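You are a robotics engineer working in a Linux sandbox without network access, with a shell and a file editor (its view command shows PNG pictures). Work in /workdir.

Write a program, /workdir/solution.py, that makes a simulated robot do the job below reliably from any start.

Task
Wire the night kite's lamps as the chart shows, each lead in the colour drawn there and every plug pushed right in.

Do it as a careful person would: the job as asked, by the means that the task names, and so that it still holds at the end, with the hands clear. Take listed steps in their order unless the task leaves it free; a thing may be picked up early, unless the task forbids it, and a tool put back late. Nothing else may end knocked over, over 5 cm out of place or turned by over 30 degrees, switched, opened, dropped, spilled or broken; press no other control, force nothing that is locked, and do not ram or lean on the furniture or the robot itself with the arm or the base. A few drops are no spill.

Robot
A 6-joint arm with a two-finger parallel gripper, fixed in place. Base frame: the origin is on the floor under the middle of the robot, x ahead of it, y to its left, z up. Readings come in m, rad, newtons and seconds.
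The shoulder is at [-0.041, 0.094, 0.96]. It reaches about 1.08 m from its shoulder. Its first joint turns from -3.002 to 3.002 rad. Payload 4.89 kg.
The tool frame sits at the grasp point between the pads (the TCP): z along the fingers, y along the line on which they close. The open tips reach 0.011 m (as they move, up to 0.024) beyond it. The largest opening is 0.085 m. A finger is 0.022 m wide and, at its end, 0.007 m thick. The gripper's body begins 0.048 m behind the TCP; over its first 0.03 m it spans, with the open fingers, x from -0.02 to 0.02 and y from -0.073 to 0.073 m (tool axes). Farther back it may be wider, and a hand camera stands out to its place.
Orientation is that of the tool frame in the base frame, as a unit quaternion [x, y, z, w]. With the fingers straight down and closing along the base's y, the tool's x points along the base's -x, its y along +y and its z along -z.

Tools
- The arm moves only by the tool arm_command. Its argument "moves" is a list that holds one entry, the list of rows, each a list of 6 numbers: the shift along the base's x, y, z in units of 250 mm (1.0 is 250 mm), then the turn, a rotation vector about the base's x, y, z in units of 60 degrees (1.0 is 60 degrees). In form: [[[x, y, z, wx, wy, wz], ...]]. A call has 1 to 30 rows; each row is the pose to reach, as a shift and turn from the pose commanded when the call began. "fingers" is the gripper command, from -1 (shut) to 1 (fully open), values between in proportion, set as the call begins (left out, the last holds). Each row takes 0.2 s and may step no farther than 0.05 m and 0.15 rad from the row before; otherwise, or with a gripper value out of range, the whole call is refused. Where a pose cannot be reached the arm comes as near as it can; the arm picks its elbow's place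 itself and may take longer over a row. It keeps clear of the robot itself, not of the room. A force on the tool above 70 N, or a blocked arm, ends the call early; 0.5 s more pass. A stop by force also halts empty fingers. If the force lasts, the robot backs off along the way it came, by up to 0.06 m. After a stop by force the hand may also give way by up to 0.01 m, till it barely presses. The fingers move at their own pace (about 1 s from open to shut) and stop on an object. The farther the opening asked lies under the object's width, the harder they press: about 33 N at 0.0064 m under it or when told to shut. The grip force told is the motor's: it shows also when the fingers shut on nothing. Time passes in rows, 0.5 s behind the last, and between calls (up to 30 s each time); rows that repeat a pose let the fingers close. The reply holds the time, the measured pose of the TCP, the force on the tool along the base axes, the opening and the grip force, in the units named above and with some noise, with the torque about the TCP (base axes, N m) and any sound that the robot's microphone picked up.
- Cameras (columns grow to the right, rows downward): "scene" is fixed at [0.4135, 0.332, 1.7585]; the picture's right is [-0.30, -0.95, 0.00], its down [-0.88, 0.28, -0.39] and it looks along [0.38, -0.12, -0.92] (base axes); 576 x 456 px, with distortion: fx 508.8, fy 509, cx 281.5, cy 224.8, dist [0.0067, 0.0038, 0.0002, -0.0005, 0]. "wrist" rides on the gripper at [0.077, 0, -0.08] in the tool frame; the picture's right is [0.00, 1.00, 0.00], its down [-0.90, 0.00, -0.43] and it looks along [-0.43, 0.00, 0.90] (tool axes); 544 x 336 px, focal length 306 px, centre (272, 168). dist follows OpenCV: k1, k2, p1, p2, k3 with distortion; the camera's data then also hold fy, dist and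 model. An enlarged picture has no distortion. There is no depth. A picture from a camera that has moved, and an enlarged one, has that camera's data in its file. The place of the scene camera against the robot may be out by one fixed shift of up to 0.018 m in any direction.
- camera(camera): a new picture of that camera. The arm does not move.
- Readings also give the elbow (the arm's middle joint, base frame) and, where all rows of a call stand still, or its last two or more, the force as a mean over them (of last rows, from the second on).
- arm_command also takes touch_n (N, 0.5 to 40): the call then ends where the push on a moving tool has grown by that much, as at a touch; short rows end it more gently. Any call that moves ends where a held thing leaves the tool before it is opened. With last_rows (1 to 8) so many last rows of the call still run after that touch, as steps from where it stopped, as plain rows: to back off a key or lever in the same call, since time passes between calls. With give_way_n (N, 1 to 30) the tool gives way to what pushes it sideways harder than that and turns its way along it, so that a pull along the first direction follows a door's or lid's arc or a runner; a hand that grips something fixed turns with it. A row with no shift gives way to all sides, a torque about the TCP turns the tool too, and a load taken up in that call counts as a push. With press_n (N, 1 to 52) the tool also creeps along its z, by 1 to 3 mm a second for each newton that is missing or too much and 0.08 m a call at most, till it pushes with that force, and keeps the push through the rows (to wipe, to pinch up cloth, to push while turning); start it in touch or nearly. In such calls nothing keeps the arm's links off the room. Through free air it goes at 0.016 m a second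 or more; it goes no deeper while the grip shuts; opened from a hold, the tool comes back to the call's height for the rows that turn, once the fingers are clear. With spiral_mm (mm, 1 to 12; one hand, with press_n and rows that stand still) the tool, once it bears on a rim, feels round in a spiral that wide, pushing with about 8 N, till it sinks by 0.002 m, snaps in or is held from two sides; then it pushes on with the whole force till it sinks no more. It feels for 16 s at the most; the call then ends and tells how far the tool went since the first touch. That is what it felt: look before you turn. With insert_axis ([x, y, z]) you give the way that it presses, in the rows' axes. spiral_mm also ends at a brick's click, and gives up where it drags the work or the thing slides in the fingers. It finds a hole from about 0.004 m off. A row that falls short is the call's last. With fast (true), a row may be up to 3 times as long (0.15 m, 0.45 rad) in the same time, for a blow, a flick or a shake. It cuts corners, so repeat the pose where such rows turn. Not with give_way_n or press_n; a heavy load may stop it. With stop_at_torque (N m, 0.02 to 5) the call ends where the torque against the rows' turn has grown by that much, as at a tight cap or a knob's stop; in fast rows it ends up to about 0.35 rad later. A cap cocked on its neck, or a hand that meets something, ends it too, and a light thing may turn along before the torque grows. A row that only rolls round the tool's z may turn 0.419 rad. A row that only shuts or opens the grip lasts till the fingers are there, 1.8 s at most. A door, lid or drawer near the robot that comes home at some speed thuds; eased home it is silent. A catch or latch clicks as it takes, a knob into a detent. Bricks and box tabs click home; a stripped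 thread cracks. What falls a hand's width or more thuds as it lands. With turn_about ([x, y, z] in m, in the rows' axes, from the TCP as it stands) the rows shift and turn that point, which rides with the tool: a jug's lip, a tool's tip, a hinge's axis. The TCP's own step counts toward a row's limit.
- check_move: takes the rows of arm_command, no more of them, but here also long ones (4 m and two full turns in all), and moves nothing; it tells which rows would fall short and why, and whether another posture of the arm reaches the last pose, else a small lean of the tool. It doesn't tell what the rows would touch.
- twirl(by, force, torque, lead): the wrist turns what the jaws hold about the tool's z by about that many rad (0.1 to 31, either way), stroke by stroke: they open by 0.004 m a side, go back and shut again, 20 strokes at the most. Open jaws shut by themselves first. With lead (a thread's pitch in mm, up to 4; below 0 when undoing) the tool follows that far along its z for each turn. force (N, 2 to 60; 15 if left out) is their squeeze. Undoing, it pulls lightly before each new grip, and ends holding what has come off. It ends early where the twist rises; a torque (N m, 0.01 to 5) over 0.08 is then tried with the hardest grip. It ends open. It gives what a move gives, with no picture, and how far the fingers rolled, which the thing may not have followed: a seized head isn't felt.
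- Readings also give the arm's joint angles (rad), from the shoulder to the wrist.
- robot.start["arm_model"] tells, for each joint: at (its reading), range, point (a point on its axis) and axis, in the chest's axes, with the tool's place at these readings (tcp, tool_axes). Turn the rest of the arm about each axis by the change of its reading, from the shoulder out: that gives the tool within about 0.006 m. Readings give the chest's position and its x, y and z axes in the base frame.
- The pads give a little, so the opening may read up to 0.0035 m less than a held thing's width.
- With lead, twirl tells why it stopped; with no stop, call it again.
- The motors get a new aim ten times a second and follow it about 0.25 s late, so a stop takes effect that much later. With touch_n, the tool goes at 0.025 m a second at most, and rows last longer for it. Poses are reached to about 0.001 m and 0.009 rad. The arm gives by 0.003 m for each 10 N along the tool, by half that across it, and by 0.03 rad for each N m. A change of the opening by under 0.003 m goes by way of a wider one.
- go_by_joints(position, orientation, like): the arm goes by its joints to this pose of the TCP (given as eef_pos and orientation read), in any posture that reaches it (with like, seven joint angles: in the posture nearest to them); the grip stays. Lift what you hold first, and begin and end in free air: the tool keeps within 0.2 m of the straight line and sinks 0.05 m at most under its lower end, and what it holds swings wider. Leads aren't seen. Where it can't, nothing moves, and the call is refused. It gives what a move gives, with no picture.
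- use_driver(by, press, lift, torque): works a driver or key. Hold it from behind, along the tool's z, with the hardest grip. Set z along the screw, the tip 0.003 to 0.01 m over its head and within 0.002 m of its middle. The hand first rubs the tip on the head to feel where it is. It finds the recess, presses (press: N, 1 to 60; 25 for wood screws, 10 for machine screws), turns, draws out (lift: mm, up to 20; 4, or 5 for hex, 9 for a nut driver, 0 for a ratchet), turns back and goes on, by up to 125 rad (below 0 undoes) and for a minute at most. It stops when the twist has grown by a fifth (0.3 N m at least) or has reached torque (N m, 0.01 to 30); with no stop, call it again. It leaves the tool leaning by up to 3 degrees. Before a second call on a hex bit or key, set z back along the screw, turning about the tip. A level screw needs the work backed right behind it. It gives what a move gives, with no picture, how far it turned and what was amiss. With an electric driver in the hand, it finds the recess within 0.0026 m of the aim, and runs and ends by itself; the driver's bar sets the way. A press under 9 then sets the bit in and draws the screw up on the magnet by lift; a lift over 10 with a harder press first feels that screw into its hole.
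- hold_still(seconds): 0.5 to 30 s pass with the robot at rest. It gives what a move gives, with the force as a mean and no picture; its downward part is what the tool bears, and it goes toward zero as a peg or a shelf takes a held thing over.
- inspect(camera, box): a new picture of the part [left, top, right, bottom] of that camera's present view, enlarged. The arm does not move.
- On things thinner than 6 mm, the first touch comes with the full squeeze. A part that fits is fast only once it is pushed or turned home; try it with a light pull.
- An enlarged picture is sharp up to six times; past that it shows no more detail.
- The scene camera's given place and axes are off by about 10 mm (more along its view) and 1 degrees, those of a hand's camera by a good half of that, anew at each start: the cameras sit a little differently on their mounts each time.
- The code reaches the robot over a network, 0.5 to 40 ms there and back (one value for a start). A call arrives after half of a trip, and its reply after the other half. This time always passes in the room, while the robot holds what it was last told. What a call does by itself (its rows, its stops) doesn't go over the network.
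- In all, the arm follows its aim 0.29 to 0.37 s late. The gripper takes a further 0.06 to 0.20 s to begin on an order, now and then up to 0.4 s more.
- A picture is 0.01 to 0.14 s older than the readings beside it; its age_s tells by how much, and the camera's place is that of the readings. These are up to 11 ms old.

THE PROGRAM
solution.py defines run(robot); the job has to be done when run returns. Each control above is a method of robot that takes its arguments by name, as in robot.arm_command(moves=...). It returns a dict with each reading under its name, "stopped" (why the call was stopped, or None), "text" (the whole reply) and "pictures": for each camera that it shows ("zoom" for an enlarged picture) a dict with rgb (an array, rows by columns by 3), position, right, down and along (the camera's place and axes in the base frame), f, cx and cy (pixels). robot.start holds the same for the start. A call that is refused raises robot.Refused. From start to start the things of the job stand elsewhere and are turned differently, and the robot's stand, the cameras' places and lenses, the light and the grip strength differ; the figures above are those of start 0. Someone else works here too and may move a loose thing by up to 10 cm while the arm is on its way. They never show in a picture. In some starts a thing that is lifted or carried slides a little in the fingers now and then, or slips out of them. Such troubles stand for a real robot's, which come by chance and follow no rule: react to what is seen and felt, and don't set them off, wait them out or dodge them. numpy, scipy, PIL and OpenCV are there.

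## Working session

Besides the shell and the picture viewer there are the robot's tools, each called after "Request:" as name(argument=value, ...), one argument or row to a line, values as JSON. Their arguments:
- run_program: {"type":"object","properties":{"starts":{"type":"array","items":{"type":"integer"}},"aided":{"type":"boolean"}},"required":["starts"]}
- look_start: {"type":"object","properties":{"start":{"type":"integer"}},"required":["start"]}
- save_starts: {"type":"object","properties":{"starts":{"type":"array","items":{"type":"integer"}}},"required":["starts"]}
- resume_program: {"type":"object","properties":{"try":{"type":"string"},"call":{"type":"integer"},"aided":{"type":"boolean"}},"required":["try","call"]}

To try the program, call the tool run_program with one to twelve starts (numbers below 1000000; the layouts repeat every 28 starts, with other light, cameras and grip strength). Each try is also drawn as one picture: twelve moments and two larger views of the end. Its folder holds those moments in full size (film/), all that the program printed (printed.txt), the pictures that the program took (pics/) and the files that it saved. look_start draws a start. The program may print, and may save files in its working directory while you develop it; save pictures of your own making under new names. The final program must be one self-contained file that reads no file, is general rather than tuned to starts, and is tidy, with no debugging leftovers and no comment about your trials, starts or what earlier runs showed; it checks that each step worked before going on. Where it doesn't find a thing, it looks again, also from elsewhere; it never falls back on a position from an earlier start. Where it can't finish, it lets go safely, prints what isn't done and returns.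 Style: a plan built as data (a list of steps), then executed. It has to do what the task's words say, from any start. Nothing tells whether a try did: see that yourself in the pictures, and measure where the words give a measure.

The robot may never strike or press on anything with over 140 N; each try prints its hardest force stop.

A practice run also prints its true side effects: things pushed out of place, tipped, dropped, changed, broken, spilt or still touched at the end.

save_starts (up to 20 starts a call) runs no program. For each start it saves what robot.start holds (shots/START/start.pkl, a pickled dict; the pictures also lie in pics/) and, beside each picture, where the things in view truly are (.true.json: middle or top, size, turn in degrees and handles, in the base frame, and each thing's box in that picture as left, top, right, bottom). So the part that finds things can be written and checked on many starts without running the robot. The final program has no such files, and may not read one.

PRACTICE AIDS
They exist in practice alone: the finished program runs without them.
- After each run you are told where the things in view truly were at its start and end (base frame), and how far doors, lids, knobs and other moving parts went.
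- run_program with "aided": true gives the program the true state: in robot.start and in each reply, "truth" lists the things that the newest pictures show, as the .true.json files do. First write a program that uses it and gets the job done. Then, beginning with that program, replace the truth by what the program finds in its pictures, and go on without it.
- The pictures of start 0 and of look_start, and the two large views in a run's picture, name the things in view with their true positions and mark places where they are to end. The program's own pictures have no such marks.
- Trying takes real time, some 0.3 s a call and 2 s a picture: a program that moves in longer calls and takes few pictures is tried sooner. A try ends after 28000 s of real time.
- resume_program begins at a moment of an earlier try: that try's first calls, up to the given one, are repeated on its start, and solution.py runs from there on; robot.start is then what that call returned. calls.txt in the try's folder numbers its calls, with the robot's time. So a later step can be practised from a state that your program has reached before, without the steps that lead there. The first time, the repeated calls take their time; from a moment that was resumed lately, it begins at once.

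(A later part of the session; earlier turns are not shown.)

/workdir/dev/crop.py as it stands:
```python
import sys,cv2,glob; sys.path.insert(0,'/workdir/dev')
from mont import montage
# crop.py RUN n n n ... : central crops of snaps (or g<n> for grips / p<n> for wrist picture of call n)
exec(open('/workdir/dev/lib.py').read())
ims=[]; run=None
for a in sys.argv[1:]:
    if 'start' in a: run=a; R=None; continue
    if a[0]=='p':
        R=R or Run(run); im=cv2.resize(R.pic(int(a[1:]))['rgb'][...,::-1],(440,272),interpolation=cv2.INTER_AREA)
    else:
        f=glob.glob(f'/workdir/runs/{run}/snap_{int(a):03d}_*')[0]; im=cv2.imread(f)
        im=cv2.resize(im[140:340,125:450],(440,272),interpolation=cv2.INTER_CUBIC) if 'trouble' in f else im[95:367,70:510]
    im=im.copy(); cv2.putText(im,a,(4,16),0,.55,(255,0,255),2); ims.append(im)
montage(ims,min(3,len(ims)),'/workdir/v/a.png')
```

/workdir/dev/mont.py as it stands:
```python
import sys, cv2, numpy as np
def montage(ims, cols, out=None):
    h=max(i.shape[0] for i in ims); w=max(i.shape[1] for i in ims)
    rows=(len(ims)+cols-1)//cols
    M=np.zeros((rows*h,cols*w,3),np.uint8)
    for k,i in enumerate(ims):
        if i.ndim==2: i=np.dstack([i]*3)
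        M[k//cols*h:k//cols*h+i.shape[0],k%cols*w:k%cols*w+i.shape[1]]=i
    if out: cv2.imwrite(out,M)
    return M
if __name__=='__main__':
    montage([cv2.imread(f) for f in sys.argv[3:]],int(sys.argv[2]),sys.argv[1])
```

Request:
run_program(
  starts=[62,63,64,65,66,68,69,71,73,75,76,77],
  aided=true,
)

```text
start 62: the program ran to its end; ended at 938 s after 343 calls; force stops 0; side effects: none; picture: runs/027_start62/film.png
truly, at the start (base frame, m): red lead middle [0.948, -0.071, 0.742]; red plug middle [0.908, -0.012, 0.746], turned 157.0 degrees; red plug middle [0.948, 0.001, 0.746], turned 107.0 degrees; yellow lead middle [0.575, 0.606, 0.742]; yellow plug middle [0.595, 0.532, 0.746], turned 46.0 degrees; yellow plug middle [0.631, 0.554, 0.746], turned -168.0 degrees; white lead middle [0.73, -0.019, 0.742]; white plug middle [0.683, 0.044, 0.746], turned -173.0 degrees; white plug middle [0.722, 0.059, 0.746], turned 61.0 degrees; white lead middle [0.798, 0.675, 0.742]; white plug middle [0.795, 0.596, 0.746], turned 50.0 degrees; white plug middle [0.836, 0.606, 0.746], turned 179.0 degrees; green lead middle [0.784, 0.015, 0.742]; green plug middle [0.785, 0.081, 0.746], turned 140.0 degrees; green plug middle [0.825, 0.067, 0.746], turned 5.0 degrees; green lead middle [0.762, 0.555, 0.742]
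truly, at the end (base frame, m): red lead middle [0.641, 0.33, 0.804]; red plug middle [0.681, 0.328, 0.775], turned 55.0 degrees; red plug middle [0.601, 0.28, 0.775], turned -33.0 degrees; yellow lead middle [0.702, 0.261, 0.807]; yellow plug middle [0.681, 0.232, 0.775], turned -132.0 degrees; yellow plug middle [0.769, 0.291, 0.775], turned 85.0 degrees; white lead middle [0.682, 0.346, 0.81]; white plug middle [0.681, 0.296, 0.775], turned 69.0 degrees; white plug middle [0.624, 0.354, 0.775], turned -108.0 degrees; white lead middle [0.64, 0.264, 0.798]; white plug middle [0.681, 0.264, 0.775], turned -86.0 degrees; white plug middle [0.623, 0.206, 0.775], turned 4.0 degrees; green lead middle [0.587, 0.146, 0.812]; green plug middle [0.624, 0.154, 0.775], turned -97.0 degrees; green plug middle [0.595, 0.109, 0.775], turned 60.0 degrees; green lead middle [0.601, 0.425, 0.831]
Trouble with the white lead from B to right IN: the lead slipped in the fingers
Trouble with the green lead from left OUT to left tip IN: the lead slipped in the fingers
All leads are wired as the chart shows.

start 63: the program ran to its end; ended at 1138 s after 421 calls; force stops 0; side effects: none; picture: runs/027_start63/film.png
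truly, at the start (base frame, m): red lead middle [0.739, -0.058, 0.742]; red plug middle [0.711, 0.009, 0.746], turned 146.0 degrees; red plug middle [0.752, 0.013, 0.746], turned 82.0 degrees; yellow lead middle [0.651, 0.614, 0.744]; yellow plug middle [0.596, 0.561, 0.746], turned -30.0 degrees; yellow plug middle [0.632, 0.541, 0.746], turned -31.0 degrees; white lead middle [0.684, -0.175, 0.742]; white plug middle [0.634, -0.114, 0.746], turned -172.0 degrees; white plug middle [0.673, -0.097, 0.746], turned 64.0 degrees; white lead middle [0.706, 0.51, 0.742]; white plug middle [0.706, 0.431, 0.746], turned 78.0 degrees; white plug middle [0.747, 0.442, 0.746], turned 174.0 degrees; green lead middle [0.824, -0.161, 0.742]; green plug middle [0.771, -0.121, 0.746], turned -165.0 degrees; green plug middle [0.805, -0.097, 0.746], turned 60.0 degrees; green lead middle [0.699, 0.637, 0.743]
truly, at the end (base frame, m): red lead middle [0.699, 0.237, 0.802]; red plug middle [0.651, 0.23, 0.775], turned -118.0 degrees; yellow lead middle [0.757, 0.224, 0.81]; yellow plug middle [0.731, 0.182, 0.775], turned 176.0 degrees; yellow plug middle [0.819, 0.241, 0.775], turned 69.0 degrees; white lead middle [0.7, 0.269, 0.795]; white plug middle [0.674, 0.304, 0.775], turned -41.0 degrees; white plug middle [0.731, 0.246, 0.775], turned 74.0 degrees; white lead middle [0.689, 0.192, 0.809]; white plug middle [0.673, 0.156, 0.775], turned 36.0 degrees; white plug middle [0.731, 0.214, 0.775], turned 86.0 degrees; green lead middle [0.647, 0.087, 0.83]; green plug middle [0.674, 0.104, 0.775], turned 10.0 degrees; green plug middle [0.645, 0.058, 0.775], turned -169.0 degrees; green lead middle [0.646, 0.372, 0.828]; green plug middle [0.674, 0.356, 0.775], turned 156.0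 degrees
Trouble with the white lead from B to right IN: the lead slipped in the fingers
Trouble with the yellow lead from C to nose IN: the lead slipped in the fingers
Trouble with the yellow lead from C to nose IN: the yellow plug is not as it was seen before
Trouble with the yellow lead from C to nose IN: the grasp missed: the fingers shut to 0.0 mm
All leads are wired as the chart shows.

start 64: the program ran to its end; ended at 1111 s after 382 calls; force stops 0; side effects: none; picture: runs/027_start64/film.png
truly, at the start (base frame, m): red lead middle [0.591, -0.126, 0.742]; red plug middle [0.58, -0.055, 0.746], turned 132.0 degrees; red plug middle [0.621, -0.061, 0.746], turned 82.0 degrees; yellow lead middle [0.46, 0.53, 0.742]; yellow plug middle [0.441, 0.456, 0.746], turned 17.0 degrees; yellow plug middle [0.483, 0.457, 0.746], turned 163.0 degrees; white lead middle [0.52, -0.19, 0.742]; white plug middle [0.488, -0.118, 0.746], turned 174.0 degrees; white plug middle [0.529, -0.112, 0.746], turned 50.0 degrees; white lead middle [0.753, 0.528, 0.742]; white plug middle [0.735, 0.451, 0.746], turned 42.0 degrees; white plug middle [0.777, 0.453, 0.746], turned 167.0 degrees; green lead middle [0.688, -0.126, 0.742]; green plug middle [0.661, -0.065, 0.746], turned 166.0 degrees; green plug middle [0.703, -0.061, 0.746], turned 30.0 degrees; green lead middle [0.559, 0.548, 0.742]
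truly, at the end (base frame, m): red lead middle [0.542, 0.229, 0.798]; red plug middle [0.581, 0.228, 0.775], turned 53.0 degrees; red plug middle [0.501, 0.18, 0.775], turned -31.0 degrees; yellow lead middle [0.606, 0.183, 0.817]; yellow plug middle [0.581, 0.131, 0.775], turned -115.0 degrees; yellow plug middle [0.669, 0.191, 0.775], turned 90.0 degrees; white lead middle [0.57, 0.25, 0.819]; white plug middle [0.524, 0.254, 0.775], turned 107.0 degrees; white plug middle [0.581, 0.196, 0.775], turned 70.0 degrees; white lead middle [0.556, 0.17, 0.809]; white plug middle [0.581, 0.164, 0.775], turned -105.0 degrees; white plug middle [0.524, 0.106, 0.775], turned -91.0 degrees; green lead middle [0.521, 0.037, 0.83]; green plug middle [0.495, 0.008, 0.775], turned 156.0 degrees; green plug middle [0.524, 0.054, 0.775], turned 25.0 degrees; green lead middle [0.529, 0.339, 0.822]
Trouble with the white lead from A to left IN: the plug did not go into left IN
Trouble with the white lead from A to left IN: the lead slipped in the fingers
Trouble with the green lead from left OUT to left tip IN: the lead slipped in the fingers
Trouble with the green lead from left OUT to left tip IN: the green lead's second plug can't be grasped
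Trouble with the green lead from left OUT to left tip IN: the green lead's second plug can't be grasped
All leads are wired as the chart shows.

start 65: the program ran to its end; ended at 1205 s after 458 calls; force stops 1, the hardest at 116 N; side effects: none; picture: runs/027_start65/film.png
truly, at the start (base frame, m): red lead middle [0.67, -0.015, 0.744]; red plug middle [0.616, 0.034, 0.746], turned 33.0 degrees; red plug middle [0.655, 0.055, 0.747], turned 12.0 degrees; yellow lead middle [0.527, 0.686, 0.742]; yellow plug middle [0.505, 0.612, 0.746], turned 15.0 degrees; yellow plug middle [0.547, 0.612, 0.746], turned 161.0 degrees; white lead middle [0.518, -0.072, 0.742]; white plug middle [0.505, 0.006, 0.746], turned 159.0 degrees; white plug middle [0.547, 0.001, 0.746], turned 35.0 degrees; white lead middle [0.83, 0.616, 0.742]; white plug middle [0.769, 0.566, 0.746], turned 4.0 degrees; white plug middle [0.803, 0.542, 0.746], turned 129.0 degrees; green lead middle [0.693, 0.011, 0.742]; green plug middle [0.706, 0.077, 0.746], turned 119.0 degrees; green plug middle [0.742, 0.056, 0.746], turned -1.0 degrees; green lead middle [0.7, 0.654, 0.742]
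truly, at the end (base frame, m): red lead middle [0.597, 0.284, 0.805]; red plug middle [0.551, 0.28, 0.775], turned -117.0 degrees; red plug middle [0.631, 0.328, 0.775], turned 58.0 degrees; yellow lead middle [0.696, 0.242, 0.823]; yellow plug middle [0.631, 0.231, 0.775], turned 148.0 degrees; yellow plug middle [0.719, 0.291, 0.775], turned 170.0 degrees; white lead middle [0.609, 0.344, 0.785]; white plug middle [0.574, 0.354, 0.775], turned -34.0 degrees; white plug middle [0.631, 0.296, 0.775], turned 70.0 degrees; white lead middle [0.609, 0.274, 0.813]; white plug middle [0.631, 0.264, 0.775], turned -100.0 degrees; white plug middle [0.574, 0.206, 0.776], turned -88.0 degrees; green lead middle [0.575, 0.42, 0.832]; green plug middle [0.574, 0.406, 0.775], turned -23.0 degrees; green plug middle [0.545, 0.452, 0.775], turned -88.0 degrees; green lead middle [0.552, 0.138, 0.794]
Trouble with the yellow lead from C to nose IN: the lead slipped in the fingers
Trouble with the yellow lead from C to nose IN: the grasp missed: the fingers shut to 0.1 mm
Trouble with the yellow lead from C to nose IN: the fingers met something on their way to a lead
Trouble with the yellow lead from C to nose IN: the lead slipped in the fingers
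All leads are wired as the chart shows.

start 66: the program ran to its end; ended at 1038 s after 406 calls; force stops 0; side effects: none; picture: runs/027_start66/film.png
truly, at the start (base frame, m): red lead middle [0.833, -0.02, 0.742]; red plug middle [0.792, 0.039, 0.746], turned 158.0 degrees; red plug middle [0.832, 0.052, 0.746], turned 108.0 degrees; yellow lead middle [0.635, 0.556, 0.742]; yellow plug middle [0.601, 0.488, 0.746], turned 4.0 degrees; yellow plug middle [0.642, 0.48, 0.746], turned 150.0 degrees; white lead middle [0.581, -0.199, 0.742]; white plug middle [0.602, -0.123, 0.746], turned 133.0 degrees; white plug middle [0.638, -0.145, 0.746], turned 9.0 degrees; white lead middle [0.748, 0.501, 0.742]; white plug middle [0.702, 0.436, 0.746], turned 17.0 degrees; white plug middle [0.741, 0.422, 0.746], turned 145.0 degrees; green lead middle [0.626, -0.049, 0.742]; green plug middle [0.631, 0.018, 0.746], turned 138.0 degrees; green plug middle [0.67, 0.002, 0.746], turned 2.0 degrees; green lead middle [0.804, 0.482, 0.742]
truly, at the end (base frame, m): red lead middle [0.646, 0.24, 0.819]; red plug middle [0.681, 0.278, 0.775], turned 0.0 degrees; red plug middle [0.601, 0.23, 0.775], turned -32.0 degrees; yellow lead middle [0.737, 0.194, 0.79]; yellow plug middle [0.769, 0.241, 0.775], turned 87.0 degrees; yellow plug middle [0.681, 0.182, 0.775], turned -49.0 degrees; white lead middle [0.683, 0.294, 0.805]; white plug middle [0.681, 0.246, 0.775], turned 67.0 degrees; white plug middle [0.624, 0.304, 0.775], turned -107.0 degrees; white lead middle [0.661, 0.218, 0.819]; white plug middle [0.681, 0.214, 0.775], turned -119.0 degrees; white plug middle [0.624, 0.156, 0.775], turned -99.0 degrees; green lead middle [0.617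, 0.379, 0.835]; green plug middle [0.595, 0.402, 0.775], turned 80.0 degrees; green plug middle [0.624, 0.356, 0.775], turned -21.0 degrees; green lead middle [0.631, 0.092, 0.82]
Trouble with the red lead from POWER to BATTERY: the grasp missed: the fingers shut to 6.4 mm
Trouble with the green lead from right OUT to right tip IN: the lead slipped in the fingers
Trouble with the green lead from right OUT to right tip IN: the green lead's second plug can't be grasped
Trouble with the green lead from right OUT to right tip IN: the green lead's second plug can't be grasped
Trouble with the green lead from right OUT to right tip IN: the lead slipped in the fingers
Trouble with the green lead from right OUT to right tip IN: the green lead's second plug can't be grasped
All leads are wired as the chart shows.

start 68: the program ran to its end; ended at 885 s after 339 calls; force stops 0; side effects: none; picture: runs/027_start68/film.png
truly, at the start (base frame, m): red lead middle [0.718, -0.108, 0.742]; red plug middle [0.668, -0.056, 0.746], turned 167.0 degrees; red plug middle [0.706, -0.037, 0.746], turned 117.0 degrees; yellow lead middle [0.497, 0.623, 0.742]; yellow plug middle [0.478, 0.549, 0.746], turned 17.0 degrees; yellow plug middle [0.52, 0.55, 0.746], turned 163.0 degrees; white lead middle [0.451, -0.135, 0.742]; white plug middle [0.465, -0.057, 0.746], turned 139.0 degrees; white plug middle [0.503, -0.075, 0.746], turned 14.0 degrees; white lead middle [0.706, 0.573, 0.742]; white plug middle [0.697, 0.495, 0.746], turned 49.0 degrees; white plug middle [0.739, 0.501, 0.746], turned 174.0 degrees; green lead middle [0.541, -0.027, 0.742]; green plug middle [0.51, 0.033, 0.746], turned 169.0 degrees; green plug middle [0.552, 0.039, 0.746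], turned 34.0 degrees; green lead middle [0.634, 0.536, 0.742]
truly, at the end (base frame, m): red lead middle [0.55, 0.314, 0.832]; red plug middle [0.581, 0.328, 0.775], turned 0.0 degrees; red plug middle [0.501, 0.28, 0.775], turned -40.0 degrees; yellow lead middle [0.615, 0.262, 0.834]; yellow plug middle [0.581, 0.232, 0.775], turned 150.0 degrees; yellow plug middle [0.669, 0.291, 0.775], turned -105.0 degrees; white lead middle [0.583, 0.346, 0.8]; white plug middle [0.581, 0.296, 0.775], turned 68.0 degrees; white plug middle [0.524, 0.355, 0.775], turned -82.0 degrees; white lead middle [0.555, 0.267, 0.804]; white plug middle [0.581, 0.264, 0.775], turned -105.0 degrees; white plug middle [0.524, 0.206, 0.775], turned -99.0 degrees; green lead middle [0.535, 0.434, 0.822]; green plug middle [0.495, 0.452, 0.775], turned 61.0 degrees; green plug middle [0.524, 0.406, 0.775], turned -10.0 degrees; green lead middle [0.534, 0.133, 0.826]
Trouble with the red lead from POWER to BATTERY: the grasp missed: the fingers shut to 1.7 mm
Trouble with the yellow lead from C to nose IN: the lead slipped in the fingers
Trouble with the yellow lead from C to nose IN: the lead slipped in the fingers
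All leads are wired as the chart shows.

start 69: the program ran to its end; ended at 1202 s after 463 calls; force stops 0; side effects: none; picture: runs/027_start69/film.png
truly, at the start (base frame, m): red lead middle [0.722, 0.114, 0.742]; red plug middle [0.711, 0.185, 0.746], turned 19.0 degrees; red plug middle [0.752, 0.179, 0.746], turned 37.0 degrees; yellow lead middle [0.652, 0.69, 0.742]; yellow plug middle [0.62, 0.621, 0.746], turned 6.0 degrees; yellow plug middle [0.661, 0.615, 0.746], turned 152.0 degrees; white lead middle [0.668, 0.098, 0.742]; white plug middle [0.626, 0.164, 0.746], turned -177.0 degrees; white plug middle [0.666, 0.176, 0.746], turned 20.0 degrees; white lead middle [0.807, 0.645, 0.742]; white plug middle [0.76, 0.582, 0.746], turned 18.0 degrees; white plug middle [0.799, 0.567, 0.746], turned 143.0 degrees; green lead middle [0.634, 0.004, 0.742]; green plug middle [0.604, 0.063, 0.746], turned 160.0 degrees; green plug middle [0.646, 0.07, 0.746], turned 28.0 degrees; green lead middle [0.568, 0.739, 0.742]
truly, at the end (base frame, m): red lead middle [0.602, 0.388, 0.797]; red plug middle [0.551, 0.38, 0.775], turned -19.0 degrees; red plug middle [0.631, 0.428, 0.775], turned 30.0 degrees; yellow lead middle [0.684, 0.341, 0.796]; yellow plug middle [0.719, 0.391, 0.775], turned 96.0 degrees; yellow plug middle [0.631, 0.332, 0.775], turned -1.0 degrees; white lead middle [0.633, 0.429, 0.8]; white plug middle [0.631, 0.395, 0.776], turned -70.0 degrees; white plug middle [0.574, 0.453, 0.775], turned -133.0 degrees; white lead middle [0.608, 0.361, 0.839]; white plug middle [0.574, 0.306, 0.775], turned -130.0 degrees; white plug middle [0.631, 0.364, 0.775], turned -108.0 degrees; green lead middle [0.545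, 0.239, 0.827]; green plug middle [0.574, 0.254, 0.775], turned 20.0 degrees; green plug middle [0.545, 0.209, 0.775], turned -138.0 degrees; green lead middle [0.544, 0.523, 0.804]
Trouble with the white lead from A to left IN: the lead slipped in the fingers
Trouble with the white lead from B to right IN: the fingers met something on their way to a lead
Trouble with the yellow lead from C to nose IN: the yellow plug is not as it was seen before
Trouble with the green lead from left OUT to left tip IN: the lead slipped in the fingers
All leads are wired as the chart shows.

start 71: the program ran to its end; ended at 1097 s after 398 calls; force stops 0; side effects: none; picture: runs/027_start71/film.png
truly, at the start (base frame, m): red lead middle [0.865, -0.094, 0.742]; red plug middle [0.808, -0.049, 0.746], turned 175.0 degrees; red plug middle [0.842, -0.025, 0.746], turned 125.0 degrees; yellow lead middle [0.62, 0.643, 0.743]; yellow plug middle [0.563, 0.591, 0.746], turned 148.0 degrees; yellow plug middle [0.6, 0.571, 0.746], turned 149.0 degrees; white lead middle [0.543, -0.119, 0.742]; white plug middle [0.568, -0.045, 0.746], turned 130.0 degrees; white plug middle [0.603, -0.068, 0.746], turned 6.0 degrees; white lead middle [0.816, 0.646, 0.742]; white plug middle [0.788, 0.572, 0.746], turned 35.0 degrees; white plug middle [0.83, 0.568, 0.746], turned 159.0 degrees; green lead middle [0.686, -0.123, 0.742]; green plug middle [0.679, -0.056, 0.746], turned 148.0 degrees; green plug middle [0.72, -0.065, 0.746], turned 12.0 degrees; green lead middle [0.664, 0.624, 0.744]
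truly, at the end (base frame, m): red lead middle [0.645, 0.329, 0.811]; red plug middle [0.681, 0.328, 0.775], turned 43.0 degrees; red plug middle [0.601, 0.28, 0.775], turned -40.0 degrees; yellow lead middle [0.702, 0.259, 0.805]; yellow plug middle [0.681, 0.231, 0.775], turned -175.0 degrees; yellow plug middle [0.769, 0.291, 0.775], turned 84.0 degrees; white lead middle [0.632, 0.262, 0.825]; white plug middle [0.625, 0.206, 0.775], turned -159.0 degrees; white plug middle [0.681, 0.264, 0.775], turned 74.0 degrees; white lead middle [0.681, 0.348, 0.815]; white plug middle [0.624, 0.354, 0.775], turned 79.0 degrees; white plug middle [0.681, 0.296, 0.775], turned -116.0 degrees; green lead middle [0.637, 0.425, 0.82]; green plug middle [0.624, 0.406, 0.775], turned -21.0 degrees; green plug middle [0.595, 0.451, 0.776], turned -85.0 degrees; green lead middle [0.633, 0.134, 0.826]
Trouble with the white lead from A to left IN: the lead slipped in the fingers
Trouble with the white lead from B to right IN: the lead slipped in the fingers
Trouble with the white lead from B to right IN: the white lead's second plug can't be grasped
All leads are wired as the chart shows.

start 73: the program ran to its end; ended at 1648 s after 698 calls; force stops 0; side effects: none; picture: runs/027_start73/film.png
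truly, at the start (base frame, m): red lead middle [0.801, -0.107, 0.742]; red plug middle [0.772, -0.041, 0.746], turned 146.0 degrees; red plug middle [0.814, -0.036, 0.746], turned 97.0 degrees; yellow lead middle [0.542, 0.604, 0.742]; yellow plug middle [0.543, 0.528, 0.746], turned 32.0 degrees; yellow plug middle [0.583, 0.54, 0.746], turned 178.0 degrees; white lead middle [0.644, -0.012, 0.742]; white plug middle [0.67, 0.051, 0.746], turned 150.0 degrees; white plug middle [0.71, 0.037, 0.746], turned -10.0 degrees; white lead middle [0.802, 0.642, 0.742]; white plug middle [0.806, 0.563, 0.746], turned 58.0 degrees; white plug middle [0.846, 0.577, 0.746], turned -177.0 degrees; green lead middle [0.636, -0.083, 0.742]; green plug middle [0.643, -0.016, 0.747], turned -165.0 degrees; green plug middle [0.681, -0.033, 0.746], turned 16.0 degrees; green lead middle [0.74, 0.579, 0.742]
truly, at the end (base frame, m): red lead middle [0.647, 0.32, 0.79]; red plug middle [0.681, 0.328, 0.775], turned 50.0 degrees; red plug middle [0.601, 0.28, 0.775], turned -39.0 degrees; yellow lead middle [0.739, 0.243, 0.794]; yellow plug middle [0.769, 0.291, 0.775], turned 96.0 degrees; yellow plug middle [0.681, 0.232, 0.775], turned -36.0 degrees; white lead middle [0.663, 0.261, 0.836]; white plug middle [0.681, 0.264, 0.775], turned 76.0 degrees; white plug middle [0.624, 0.206, 0.775], turned 45.0 degrees; white lead middle [0.651, 0.341, 0.784]; white plug middle [0.681, 0.296, 0.775], turned -119.0 degrees; white plug middle [0.624, 0.354, 0.775], turned 164.0 degrees; green lead middle [0.632, 0.118, 0.79]; green plug middle [0.633, 0.123, 0.771], turned -120.0 degrees; green plug middle [0.625, 0.153, 0.776], turned -41.0 degrees; green lead middle [0.609, 0.434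, 0.829]
Trouble with the green lead from left OUT to left tip IN: the lead slipped in the fingers
Trouble with the green lead from left OUT to left tip IN: the lead slipped in the fingers
Trouble with the green lead from right OUT to right tip IN: the arm stopped: stopped in row 7: the force on the tool changed by as much as was asked; the commanded pose now lies on the row's line, as far along as the tool got
Trouble with the green lead from right OUT to right tip IN: the arm stopped: stopped in row 8: the force on the tool changed by as much as was asked; the commanded pose now lies on the row's line, as far along as the tool got
Trouble with the green lead from right OUT to right tip IN: the lead slipped in the fingers
Trouble with the green lead from right OUT to right tip IN: the arm stopped: stopped in row 6: the force on the tool changed by as much as was asked; the commanded pose now lies on the row's line, as far along as the tool got
Trouble with the green lead from right OUT to right tip IN: the green plug is not as it was seen before
Trouble with the green lead from right OUT to right tip IN: the green plug is not as it was seen before
Trouble with the green lead from right OUT to right tip IN: the arm stopped: stopped in row 7: the force on the tool changed by as much as was asked; the commanded pose now lies on the row's line, as far along as the tool got
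Trouble with the green lead from right OUT to right tip IN: the green plug is not as it was seen before
Trouble with the green lead from right OUT to right tip IN: the green plug is not as it was seen before
Trouble with the green lead from right OUT to right tip IN: the green plug is not as it was seen before
Trouble with the green lead from right OUT to right tip IN: the green plug is not as it was seen before
Trouble with the green lead from right OUT to right tip IN: the arm stopped: stopped in row 6: the force on the tool changed by as much as was asked; the commanded pose now lies on the row's line, as far along as the tool got
Not done: the green lead from right OUT to right tip IN

start 75: the program ran to its end; ended at 1499 s after 591 calls; force stops 0; side effects: none; picture: runs/027_start75/film.png
truly, at the start (base frame, m): red lead middle [0.834, -0.027, 0.742]; red plug middle [0.851, 0.042, 0.746], turned 109.0 degrees; red plug middle [0.887, 0.021, 0.746], turned 59.0 degrees; yellow lead middle [0.622, 0.627, 0.742]; yellow plug middle [0.641, 0.553, 0.746], turned 46.0 degrees; yellow plug middle [0.677, 0.575, 0.746], turned -168.0 degrees; white lead middle [0.746, 0.007, 0.742]; white plug middle [0.687, 0.061, 0.746], turned -163.0 degrees; white plug middle [0.723, 0.083, 0.746], turned 73.0 degrees; white lead middle [0.846, 0.571, 0.742]; white plug middle [0.788, 0.517, 0.746], turned 8.0 degrees; white plug middle [0.824, 0.495, 0.746], turned 133.0 degrees; green lead middle [0.603, -0.081, 0.742]; green plug middle [0.601, -0.015, 0.746], turned 143.0 degrees; green plug middle [0.641, -0.027, 0.746], turned 7.0 degrees; green lead middle [0.78, 0.674, 0.742]
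truly, at the end (base frame, m): red lead middle [0.697, 0.322, 0.79]; red plug middle [0.731, 0.328, 0.775], turned 42.0 degrees; red plug middle [0.651, 0.28, 0.775], turned -27.0 degrees; yellow lead middle [0.766, 0.293, 0.804]; yellow plug middle [0.731, 0.232, 0.775], turned -156.0 degrees; yellow plug middle [0.819, 0.291, 0.775], turned -64.0 degrees; white lead middle [0.703, 0.341, 0.789]; white plug middle [0.674, 0.354, 0.775], turned -38.0 degrees; white plug middle [0.731, 0.296, 0.775], turned 68.0 degrees; white lead middle [0.697, 0.269, 0.83]; white plug middle [0.674, 0.206, 0.775], turned -122.0 degrees; white plug middle [0.731, 0.264, 0.775], turned -107.0 degrees; green lead middle [0.683, 0.426, 0.822]; green plug middle [0.674, 0.406, 0.775], turned -20.0 degrees; green plug middle [0.645, 0.452, 0.775], turned -130.0 degrees; green lead middle [0.679, 0.118, 0.818]
Trouble with the yellow lead from C to nose IN: the lead slipped in the fingers
Trouble with the yellow lead from C to nose IN: the grasp missed: the fingers shut to 6.1 mm
Trouble with the yellow lead from C to nose IN: the grasp missed: the fingers shut to 2.1 mm
Trouble with the green lead from left OUT to left tip IN: the lead slipped in the fingers
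Trouble with the green lead from right OUT to right tip IN: the grasp missed: the fingers shut to 1.7 mm
Trouble with the green lead from right OUT to right tip IN: the green plug is not as it was seen before
Trouble with the green lead from right OUT to right tip IN: the plug did not go into right tip IN
Trouble with the yellow lead from C to nose IN: no cable lies so that it can be grasped
Trouble with the yellow lead from C to nose IN: the grasp missed: the fingers shut to 6.4 mm
Trouble with the yellow lead from C to nose IN: the grasp missed: the fingers shut to 0.0 mm
Trouble with the yellow lead from C to nose IN: the yellow lead's second plug can't be grasped
All leads are wired as the chart shows.

start 76: the program ran to its end; ended at 1196 s after 447 calls; force stops 0; side effects: none; picture: runs/027_start76/film.png
truly, at the start (base frame, m): red lead middle [0.82, 0.024, 0.742]; red plug middle [0.786, 0.088, 0.746], turned 151.0 degrees; red plug middle [0.828, 0.095, 0.746], turned 101.0 degrees; yellow lead middle [0.725, 0.604, 0.742]; yellow plug middle [0.707, 0.529, 0.746], turned 17.0 degrees; yellow plug middle [0.748, 0.531, 0.746], turned 163.0 degrees; white lead middle [0.672, 0.062, 0.742]; white plug middle [0.674, 0.131, 0.746], turned 168.0 degrees; white plug middle [0.716, 0.132, 0.746], turned 13.0 degrees; white lead middle [0.745, 0.761, 0.742]; white plug middle [0.762, 0.684, 0.746], turned 68.0 degrees; white plug middle [0.799, 0.704, 0.746], turned -167.0 degrees; green lead middle [0.679, -0.03, 0.742]; green plug middle [0.682, 0.036, 0.746], turned 156.0 degrees; green plug middle [0.721, 0.021, 0.746], turned 2.0 degrees; green lead middle [0.801, 0.585, 0.742]
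truly, at the end (base frame, m): red lead middle [0.644, 0.38, 0.814]; red plug middle [0.681, 0.378, 0.775], turned 59.0 degrees; red plug middle [0.601, 0.33, 0.776], turned -29.0 degrees; yellow lead middle [0.739, 0.292, 0.795]; yellow plug middle [0.769, 0.341, 0.775], turned 83.0 degrees; yellow plug middle [0.681, 0.282, 0.775], turned -50.0 degrees; white lead middle [0.686, 0.391, 0.817]; white plug middle [0.625, 0.404, 0.775], turned 65.0 degrees; white plug middle [0.681, 0.346, 0.775], turned 71.0 degrees; white lead middle [0.635, 0.321, 0.816]; white plug middle [0.624, 0.256, 0.775], turned -114.0 degrees; white plug middle [0.681, 0.314, 0.775], turned -105.0 degrees; green lead middle [0.596, 0.477, 0.798]; green plug middle [0.595, 0.502, 0.775], turned 158.0 degrees; green plug middle [0.624, 0.456, 0.775], turned -28.0 degrees; green lead middle [0.593, 0.191, 0.812]
Trouble with the white lead from B to right IN: the lead slipped in the fingers
Trouble with the green lead from left OUT to left tip IN: the lead slipped in the fingers
Trouble with the green lead from left OUT to left tip IN: the green lead's second plug can't be grasped
Trouble with the green lead from left OUT to left tip IN: the green lead's second plug can't be grasped
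Trouble with the green lead from left OUT to left tip IN: the grasp missed: the fingers shut to 0.2 mm
Trouble with the green lead from left OUT to left tip IN: the grasp missed: the fingers shut to 0.0 mm
All leads are wired as the chart shows.

start 77: the program ran to its end; ended at 970 s after 359 calls; force stops 0; side effects: none; picture: runs/027_start77/film.png
truly, at the start (base frame, m): red lead middle [0.638, -0.073, 0.742]; red plug middle [0.611, -0.005, 0.746], turned 162.0 degrees; red plug middle [0.653, -0.006, 0.746], turned 27.0 degrees; yellow lead middle [0.521, 0.589, 0.742]; yellow plug middle [0.495, 0.518, 0.746], turned 11.0 degrees; yellow plug middle [0.537, 0.515, 0.746], turned 157.0 degrees; white lead middle [0.534, -0.072, 0.742]; white plug middle [0.523, 0.006, 0.746], turned 157.0 degrees; white plug middle [0.564, 0.001, 0.746], turned 33.0 degrees; white lead middle [0.68, 0.506, 0.742]; white plug middle [0.628, 0.447, 0.746], turned 13.0 degrees; white plug middle [0.665, 0.428, 0.746], turned 138.0 degrees; green lead middle [0.595, -0.183, 0.742]; green plug middle [0.584, -0.117, 0.746], turned 153.0 degrees; green plug middle [0.626, -0.124, 0.746], turned -1.0 degrees; green lead middle [0.655, 0.608, 0.742]
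truly, at the end (base frame, m): red lead middle [0.545, 0.28, 0.805]; red plug middle [0.581, 0.278, 0.775], turned 49.0 degrees; red plug middle [0.501, 0.23, 0.775], turned -11.0 degrees; yellow lead middle [0.64, 0.193, 0.794]; yellow plug middle [0.669, 0.241, 0.775], turned 92.0 degrees; yellow plug middle [0.582, 0.182, 0.776], turned -31.0 degrees; white lead middle [0.563, 0.297, 0.786]; white plug middle [0.524, 0.304, 0.775], turned -25.0 degrees; white plug middle [0.581, 0.246, 0.775], turned 68.0 degrees; white lead middle [0.562, 0.18, 0.793]; white plug middle [0.581, 0.214, 0.775], turned 15.0 degrees; white plug middle [0.524, 0.156, 0.775], turned -167.0 degrees; green lead middle [0.495, 0.372, 0.826]; green plug middle [0.495, 0.402, 0.775], turned 119.0 degrees; green plug middle [0.524, 0.356, 0.775], turned -12.0 degrees; green lead middle [0.499, 0.091, 0.826]
Trouble with the red lead from POWER to BATTERY: the grasp missed: the fingers shut to 6.3 mm
Trouble with the white lead from B to right IN: the lead slipped in the fingers
Trouble with the white lead from B to right IN: the lead slipped in the fingers
All leads are wired as the chart shows.
```

```bash
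cd /workdir; grep -B12 -A14 "N\b.*stopped\|force on the tool \(was\|rose\|above\)\|fingers met" runs/027_start65/log.txt | cut -c1-200 | head -60; for s in 66 68 77; do grep -m1 -B4 -A6 "grasp missed" runs/027_start$s/log.txt | cut -c1-170; done
```

```text
!! #177 FAULT lay 0.5 yellow anchor=None
!! #177 lay: the lead slipped in the fingers
#178 t510 r696 recover held=True anchor=None w=0.0001
#181 t515 r699 wire ('yellow', 'C', 'nose IN')
   #186 survey -> y[61.8 219.2] y[69.9 239.8] y[8.4 185.9]
   #190 look_closely -> yellow [72.7 243.2 6.5] az38 el0 m0.69 err [-0.4 -0.7 -1.1] moved along [4.4] aside [0.4] daz-7
      #195 heard=None stopped in row 2: the force on the tool passed its limit at 116 N (the readings are from a F=[-0.9, 0.1, 1.1] w=0.0001 
!! #195 pick: the grasp missed: the fingers shut to 0.1 mm
#196 t545 r739 recover held=False anchor=None w=0.0001
#199 t549 r744 wire ('yellow', 'C', 'nose IN')
   #204 survey -> y[95.8 242.0] y[76.7 202.5] y[20.1 184.1]
   #208 look_closely -> yellow [96.9 242.7 8.3] az41 el9 m0.89 err [0.7 -0.2 -0.4] moved along [1.3] aside [-0.2] daz-1
!! #213 pick: the fingers met something on their way to a lead
#214 t578 r780 recover held=False anchor=None w=0.0326
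#217 t582 r786 wire ('green', 'left OUT', 'left tip IN')
   #222 survey -> g[74.9 -202.6] g[87.8 310.7] g[111.6 -223.5] g[46.0 312.2]
   #226 look_closely -> green [75.6 -201.8 6.5] az60 el0 m0.93 err [0.3 0.3 -1.1] moved along [1.0] aside [-0.2] daz1
   #232 pick -> phi40 yaw-120 open25 cost0.0 w0.013 grip35.8
   layout left OUT yaw-20 way0 cost12.5
   #237 push_home -> left OUT yaw-20 off [0.6 0.1 -0.4]
   #240 plug_first_end -> landed [-10.8 1.9 6.1]
   #248 look_closely -> green [81.9 128.3 11.7] az33 el-26 m0.93 err [-0.3 0.4 -0.9] moved along [-11.1] aside [2.3] daz33
   #253 pick -> phi45 yaw-140 open29 cost5.3 w0.0126 grip35.5
   #256 push_home -> left tip IN yaw-80 off [0.5 -0.0 -0.8]
   #262 look_at_seat -> left tip IN rise 0.4 err [-0.2 0.1 -0.1]
#262 t704 r908 wire ('green', 'right OUT', 'right tip IN')
   #267 survey -> g[46.0 312.3] g[87.9 311.1]
   layout POWER yaw0 way23 cost6.3
   #35 push_home -> POWER yaw0 off [-0.1 0.2 -0.2]
   #38 plug_first_end -> landed [-27.8 5.0 0.8]
   #42 look_closely -> red [129.0 109.0 6.5] az53 el-0 m0.88 err [-0.1 1.1 -0.8] moved along [-27.5] aside [6.1] daz31
!! #47 pick: the grasp missed: the fingers shut to 6.4 mm
#48 t106 r145 recover held=False anchor=None w=0.0064
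#51 t110 r149 wire ('red', 'POWER', 'BATTERY')
   #56 survey -> r[139.1 118.8]
   #60 look_closely -> red [138.3 120.5 6.5] az53 el0 m0.92 err [0.3 0.6 0.2] moved along [0.9] aside [1.7] daz0
   #66 pick -> phi40 yaw-127 open25 cost3.2 w0.0131 grip29.4
   #70 push_home -> BATTERY yaw0 off [0.1 -0.5 -0.3]
   layout POWER yaw0 way38 cost6.3
   #36 push_home -> POWER yaw0 off [0.1 0.2 -0.6]
   #39 plug_first_end -> landed [-21.8 -4.0 0.7]
   #43 look_closely -> red [120.3 135.5 6.5] az56 el0 m0.91 err [0.4 0.3 -0.7] moved along [-21.3] aside [-3.9] daz19
!! #48 pick: the grasp missed: the fingers shut to 1.7 mm
#49 t112 r163 recover held=False anchor=None w=0.0017
#52 t116 r168 wire ('red', 'POWER', 'BATTERY')
   #57 survey -> r[123.7 152.4]
   #61 look_closely -> red [123.7 153.0 6.5] az61 el-0 m0.91 err [-0.3 -0.1 -0.7] moved along [0.5] aside [0.3] daz0
   #67 pick -> phi40 yaw-119 open25 cost3.0 w0.0126 grip23.6
   #70 push_home -> BATTERY yaw0 off [0.2 -0.0 -0.5]
   layout POWER yaw50 way90 cost4.7
   #36 push_home -> POWER yaw50 off [0.5 -0.4 -0.6]
   #39 plug_first_end -> landed [-19.2 -6.4 1.2]
   #43 look_closely -> red [5.9 198.8 6.5] az109 el-0 m0.81 err [-0.8 0.0 -1.2] moved along [-19.2] aside [-5.5] daz19
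!! #49 pick: the grasp missed: the fingers shut to 6.3 mm
#50 t116 r150 recover held=False anchor=None w=0.0063
#53 t121 r155 wire ('red', 'POWER', 'BATTERY')
   #58 survey -> r[-3.9 211.7]
   #62 look_closely -> red [-2.6 211.2 6.5] az108 el-0 m0.89 err [-0.4 -0.5 -0.2] moved along [-0.8] aside [-1.0] daz-1
   #67 pick -> phi49 yaw-72 open25 cost3.6 w0.0126 grip36.2
   #70 push_home -> BATTERY yaw0 off [0.3 -0.4 -0.9]
```

```bash
cd /workdir && sed -n "/FAULT/,\$p" runs/027_start73/log.txt | grep -v "look_at_seat" | cut -c1-150 | head -90; ls runs/027_start73 | grep snap | tr '\n' ' '
```

```text
!! #193 FAULT travel 0.9 green anchor=None
!! #193 travel: the lead slipped in the fingers
#194 t577 r700 recover held=True anchor=None w=0.0
#197 t582 r704 wire ('green', 'left OUT', 'left tip IN')
   #202 survey -> g[41.8 235.5] g[82.9 239.8] g[177.9 108.1]
   #206 look_closely -> green [43.1 234.0 6.5] az-81 el0 m0.93 err ? moved along [1.6] aside [1.0] daz-0
   #211 pick -> phi45 yaw119 open33 cost3.3 w0.0129 grip43.0
   layout left OUT yaw-10 way75 cost14.1
   #216 push_home -> left OUT yaw-10 off [0.5 0.3 1.7]
   #219 plug_first_end -> landed [-106.7 -230.9 0.8]
   #227 look_closely -> green [-15.9 202.4 6.5] az98 el-0 m0.93 err ? moved along [-65.6] aside [-19.8] daz23
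   #232 pick -> phi40 yaw-52 open32 cost9.0 w0.013 grip42.8
      #234 heard=thud None F=[0.1, -1.4, -1.1] w=0.0298 
!! #235 FAULT plug_second_end 0.25 green anchor=left OUT
!! #235 plug_second_end: the lead slipped in the fingers
#236 t686 r826 recover held=True anchor=left OUT w=0.0
#239 t690 r830 wire ('green', 'left OUT', 'left tip IN')
   #244 survey -> g[45.2 182.0] g[177.4 108.0] g[172.4 52.1]
   #248 look_closely -> green [45.4 181.3 11.5] az66 el-28 m0.93 err ? moved along [-0.6] aside [-0.4] daz-7
   #254 pick -> phi40 yaw-114 open25 cost1.6 w0.0127 grip43.5
   #257 push_home -> left tip IN yaw-70 off [-0.1 0.2 -0.3]
#261 t743 r888 wire ('green', 'right OUT', 'right tip IN')
   #266 survey -> g[177.8 108.3] g[172.7 52.1]
   #270 look_closely -> green [176.9 107.3 6.5] az-176 el0 m0.82 err [-0.3 -0.4 -0.8] moved along [1.0] aside [0.9] daz-1
   #275 pick -> phi105 yaw4 open25 cost0.5 w0.0129 grip42.5
#275 t768 r921 put_aside 
   #287 survey -> g[121.6 -264.0] g[90.5 -213.6]
   #291 look_closely -> green [122.3 -265.3 6.5] az-60 el0 m0.93 err [-0.3 -0.1 -0.8] moved along [1.5] aside [-0.0] daz1
   #297 pick -> phi45 yaw120 open25 cost0.3 w0.013 grip42.9
   layout right OUT yaw10 way-45 cost10.0
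   #302 push_home -> right OUT yaw10 off [0.5 0.2 0.6]
   #305 plug_first_end -> landed [-143.8 20.5 26.8]
!! #309 look_closely: the green plug is not where it was expected
   #315 survey -> g[-39.2 -122.7]
   #324 look_closely -> green [-40.2 -117.1 32.5] az16 el-42 m0.74 err [-2.1 -1.2 -0.8] moved along [1.6] aside [5.5] daz-10
   #329 pick -> phi49 yaw-157 open29 cost18.5 w0.013 grip43.2
      #330 heard=None row 7: touch F=[0.6, -0.7, -0.2] w=0.013 
!! #330 plug_second_end: the arm stopped: stopped in row 7: the force on the tool changed by as much as was asked; the commanded pose now lies on the 
#331 t930 r1134 recover held=True anchor=right OUT w=0.013
#331 t930 r1134 put_back 
#335 t937 r1143 wire ('green', 'right OUT', 'right tip IN')
   #340 survey -> g[-41.0 -126.2]
   #345 survey -> g[-44.5 -115.0] g[-59.3 144.2] g[-90.1 192.7]
   #350 survey -> g[-34.8 -141.6] g[-47.0 -147.1] g[-78.5 166.5]
   #359 look_closely -> green [-42.1 -120.2 32.0] az13 el-50 m0.76 err [-3.0 -1.2 -0.3] moved along [13.0] aside [18.6] daz-41
   #364 pick -> phi40 yaw-167 open25 cost23.4 w0.0129 grip43.3
      #365 heard=None row 8: touch F=[-0.3, -0.6, 0.3] w=0.0129 
!! #365 plug_second_end: the arm stopped: stopped in row 8: the force on the tool changed by as much as was asked; the commanded pose now lies on the 
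#366 t1001 r1227 recover held=True anchor=right OUT w=0.0129
#366 t1001 r1227 put_back 
#370 t1008 r1236 wire ('green', 'right OUT', 'right tip IN')
   #375 survey -> g[-36.6 -134.5]
   #380 survey -> g[-41.7 -123.8] g[-59.0 144.5] g[-89.9 193.3]
   #388 look_closely -> green [-38.3 -132.6 24.3] az-49 el-61 m0.65 err [-0.2 -0.7 1.0] moved along [9.0] aside [-2.9] daz2
   #393 pick -> phi40 yaw142 open25 cost3.4 w0.0126 grip42.6
!! #395 plug_second_end: the lead slipped in the fingers
#396 t1069 r1304 recover held=True anchor=right OUT w=0.0012
#396 t1069 r1304 put_back 
#401 t1083 r1319 wire ('green', 'right OUT', 'right tip IN')
#401 t1083 r1319 unplug right OUT
#401 t1083 r1319 grasp_standing ('right OUT',)
      #406 heard=pop None F=[0.0, -0.5, -0.7] w=0.0124 
   layout right OUT yaw20 way-15 cost12.6
   #410 push_home -> right OUT yaw20 off [0.2 -0.1 -0.3]
   #413 plug_first_end -> landed [-131.9 -6.4 29.8]
!! #417 look_closely: the green plug is not where it was expected
   #423 survey -> g[-40.5 -144.7]
   #428 survey -> g[-43.6 -128.1] g[-59.0 144.8] g[-89.9 193.5]
   #433 survey -> g[-37.0 -156.3] g[-78.7 167.0]
   #441 look_closely -> green [-39.3 -138.0 39.6] az-171 el-86 m0.73 err [1.9 -1.1 3.3] moved along [-14.4] aside [11.6] daz-127
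   #446 pick -> phi40 yaw132 open25 cost1.7 w0.0127 grip42.5
      #447 heard=None row 6: touch F=[-1.7, -0.1, -2.2] w=0.0127 
!! #447 plug_second_end: the arm stopped: stopped in row 6: the force on the tool changed by as much as was asked; the commanded pose now lies on the 
#448 t1186 r1425 recover held=True anchor=right OUT w=0.0127
#448 t1186 r1425 put_back 
#452 t1192 r1432 wire ('green', 'right OUT', 'right tip IN')
   #457 survey -> g[-24.4 -143.6]
   #461 look_closely -> green [-31.1 -136.2 29.0] az176 el-75 m0.75 err [0.1 -0.2 -0.3] moved along [-9.2] aside [4.1] daz-160
!! #463 pick: the green plug is not as it was seen before
#464 t1218 r1456 recover held=False anchor=None w=0.0249
#467 t1223 r1459 wire ('green', 'right OUT', 'right tip IN')
   #472 survey -> g[-24.1 -143.7]
   #477 survey -> g[-30.4 -132.4] g[-58.9 144.9] g[-89.7 193.5]
   #481 look_closely -> green [-31.5 -136.1 29.2] az177 el-75 m0.75 err [-0.3 -0.1 -0.1] moved along [0.1] aside [-3.8] daz-165
!! #484 pick: the green plug is not as it was seen before
#485 t1257 r1493 recover held=False anchor=None w=0.025
#488 t1262 r1496 wire ('green', 'right OUT', 'right tip IN')
#488 t1262 r1496 unplug right OUT
#488 t1262 r1496 grasp_standing ('right OUT',)
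      #493 heard=pop None F=[0.5, 0.5, 0.4] w=0.013 
snap_039_letgo.jpg snap_055_letgo.jpg snap_078_letgo.jpg snap_093_letgo.jpg snap_117_letgo.jpg snap_133_letgo.jpg snap_157_letgo.jpg snap_172_letgo.jpg snap_194_trouble.jpg snap_197_letgo.jpg snap_219_letgo.jpg snap_236_trouble.jpg snap_239_letgo.jpg snap_260_letgo.jpg snap_282_letgo.jpg snap_305_letgo.jpg snap_310_trouble.jpg snap_331_trouble.jpg snap_335_letgo.jpg snap_366_trouble.jpg snap_370_letgo.jpg snap_396_trouble.jpg snap_401_letgo.jpg snap_413_letgo.jpg snap_418_trouble.jpg snap_448_trouble.jpg snap_452_letgo.jpg snap_464_trouble.jpg snap_467_letgo.jpg snap_485_trouble.jpg snap_488_letgo.jpg snap_500_letgo.jpg snap_505_trouble.jpg snap_531_trouble.jpg snap_535_letgo.jpg snap_557_trouble.jpg snap_560_letgo.jpg snap_582_trouble.jpg snap_585_letgo.jpg snap_597_letgo.jpg snap_602_trouble.jpg snap_624_trouble.jpg snap_627_letgo.jpg snap_639_trouble.jpg snap_642_letgo.jpg snap_668_trouble.jpg snap_672_letgo.jpg snap_698_end.jpg 
```

```bash
cd /workdir && sed -n '190,196p' runs/027_start65/calls.txt | cut -c1-50 | tr '\n' ';'; sed -n '42,49p' runs/027_start66/calls.txt | cut -c1-50| tr '\n' ';'; sed -n '43,49p' runs/027_start68/calls.txt | cut -c1-50| tr '\n' ';'; python3 dev/crop.py 027_start73 282 305 335 413 p324 698 027_start65 p190 p192 196
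```

```text
190 530.5 s inspect;191 540.3 s arm_command;192 540.3 s inspect;193 541.7 s arm_command;194 543.3 s arm_command;195 544.8 s arm_command;196 544.8 s inspect;42 91.2 s inspect;43 101.9 s arm_command;44 101.9 s inspect;45 103.2 s arm_command;46 104.8 s arm_command;47 106.4 s arm_command;48 106.5 s inspect;49 108.0 s arm_command;43 95.7 s inspect;44 107.6 s arm_command;45 107.7 s inspect;46 109.0 s arm_command;47 110.7 s arm_command;48 112.1 s arm_command;49 112.3 s inspect;
```

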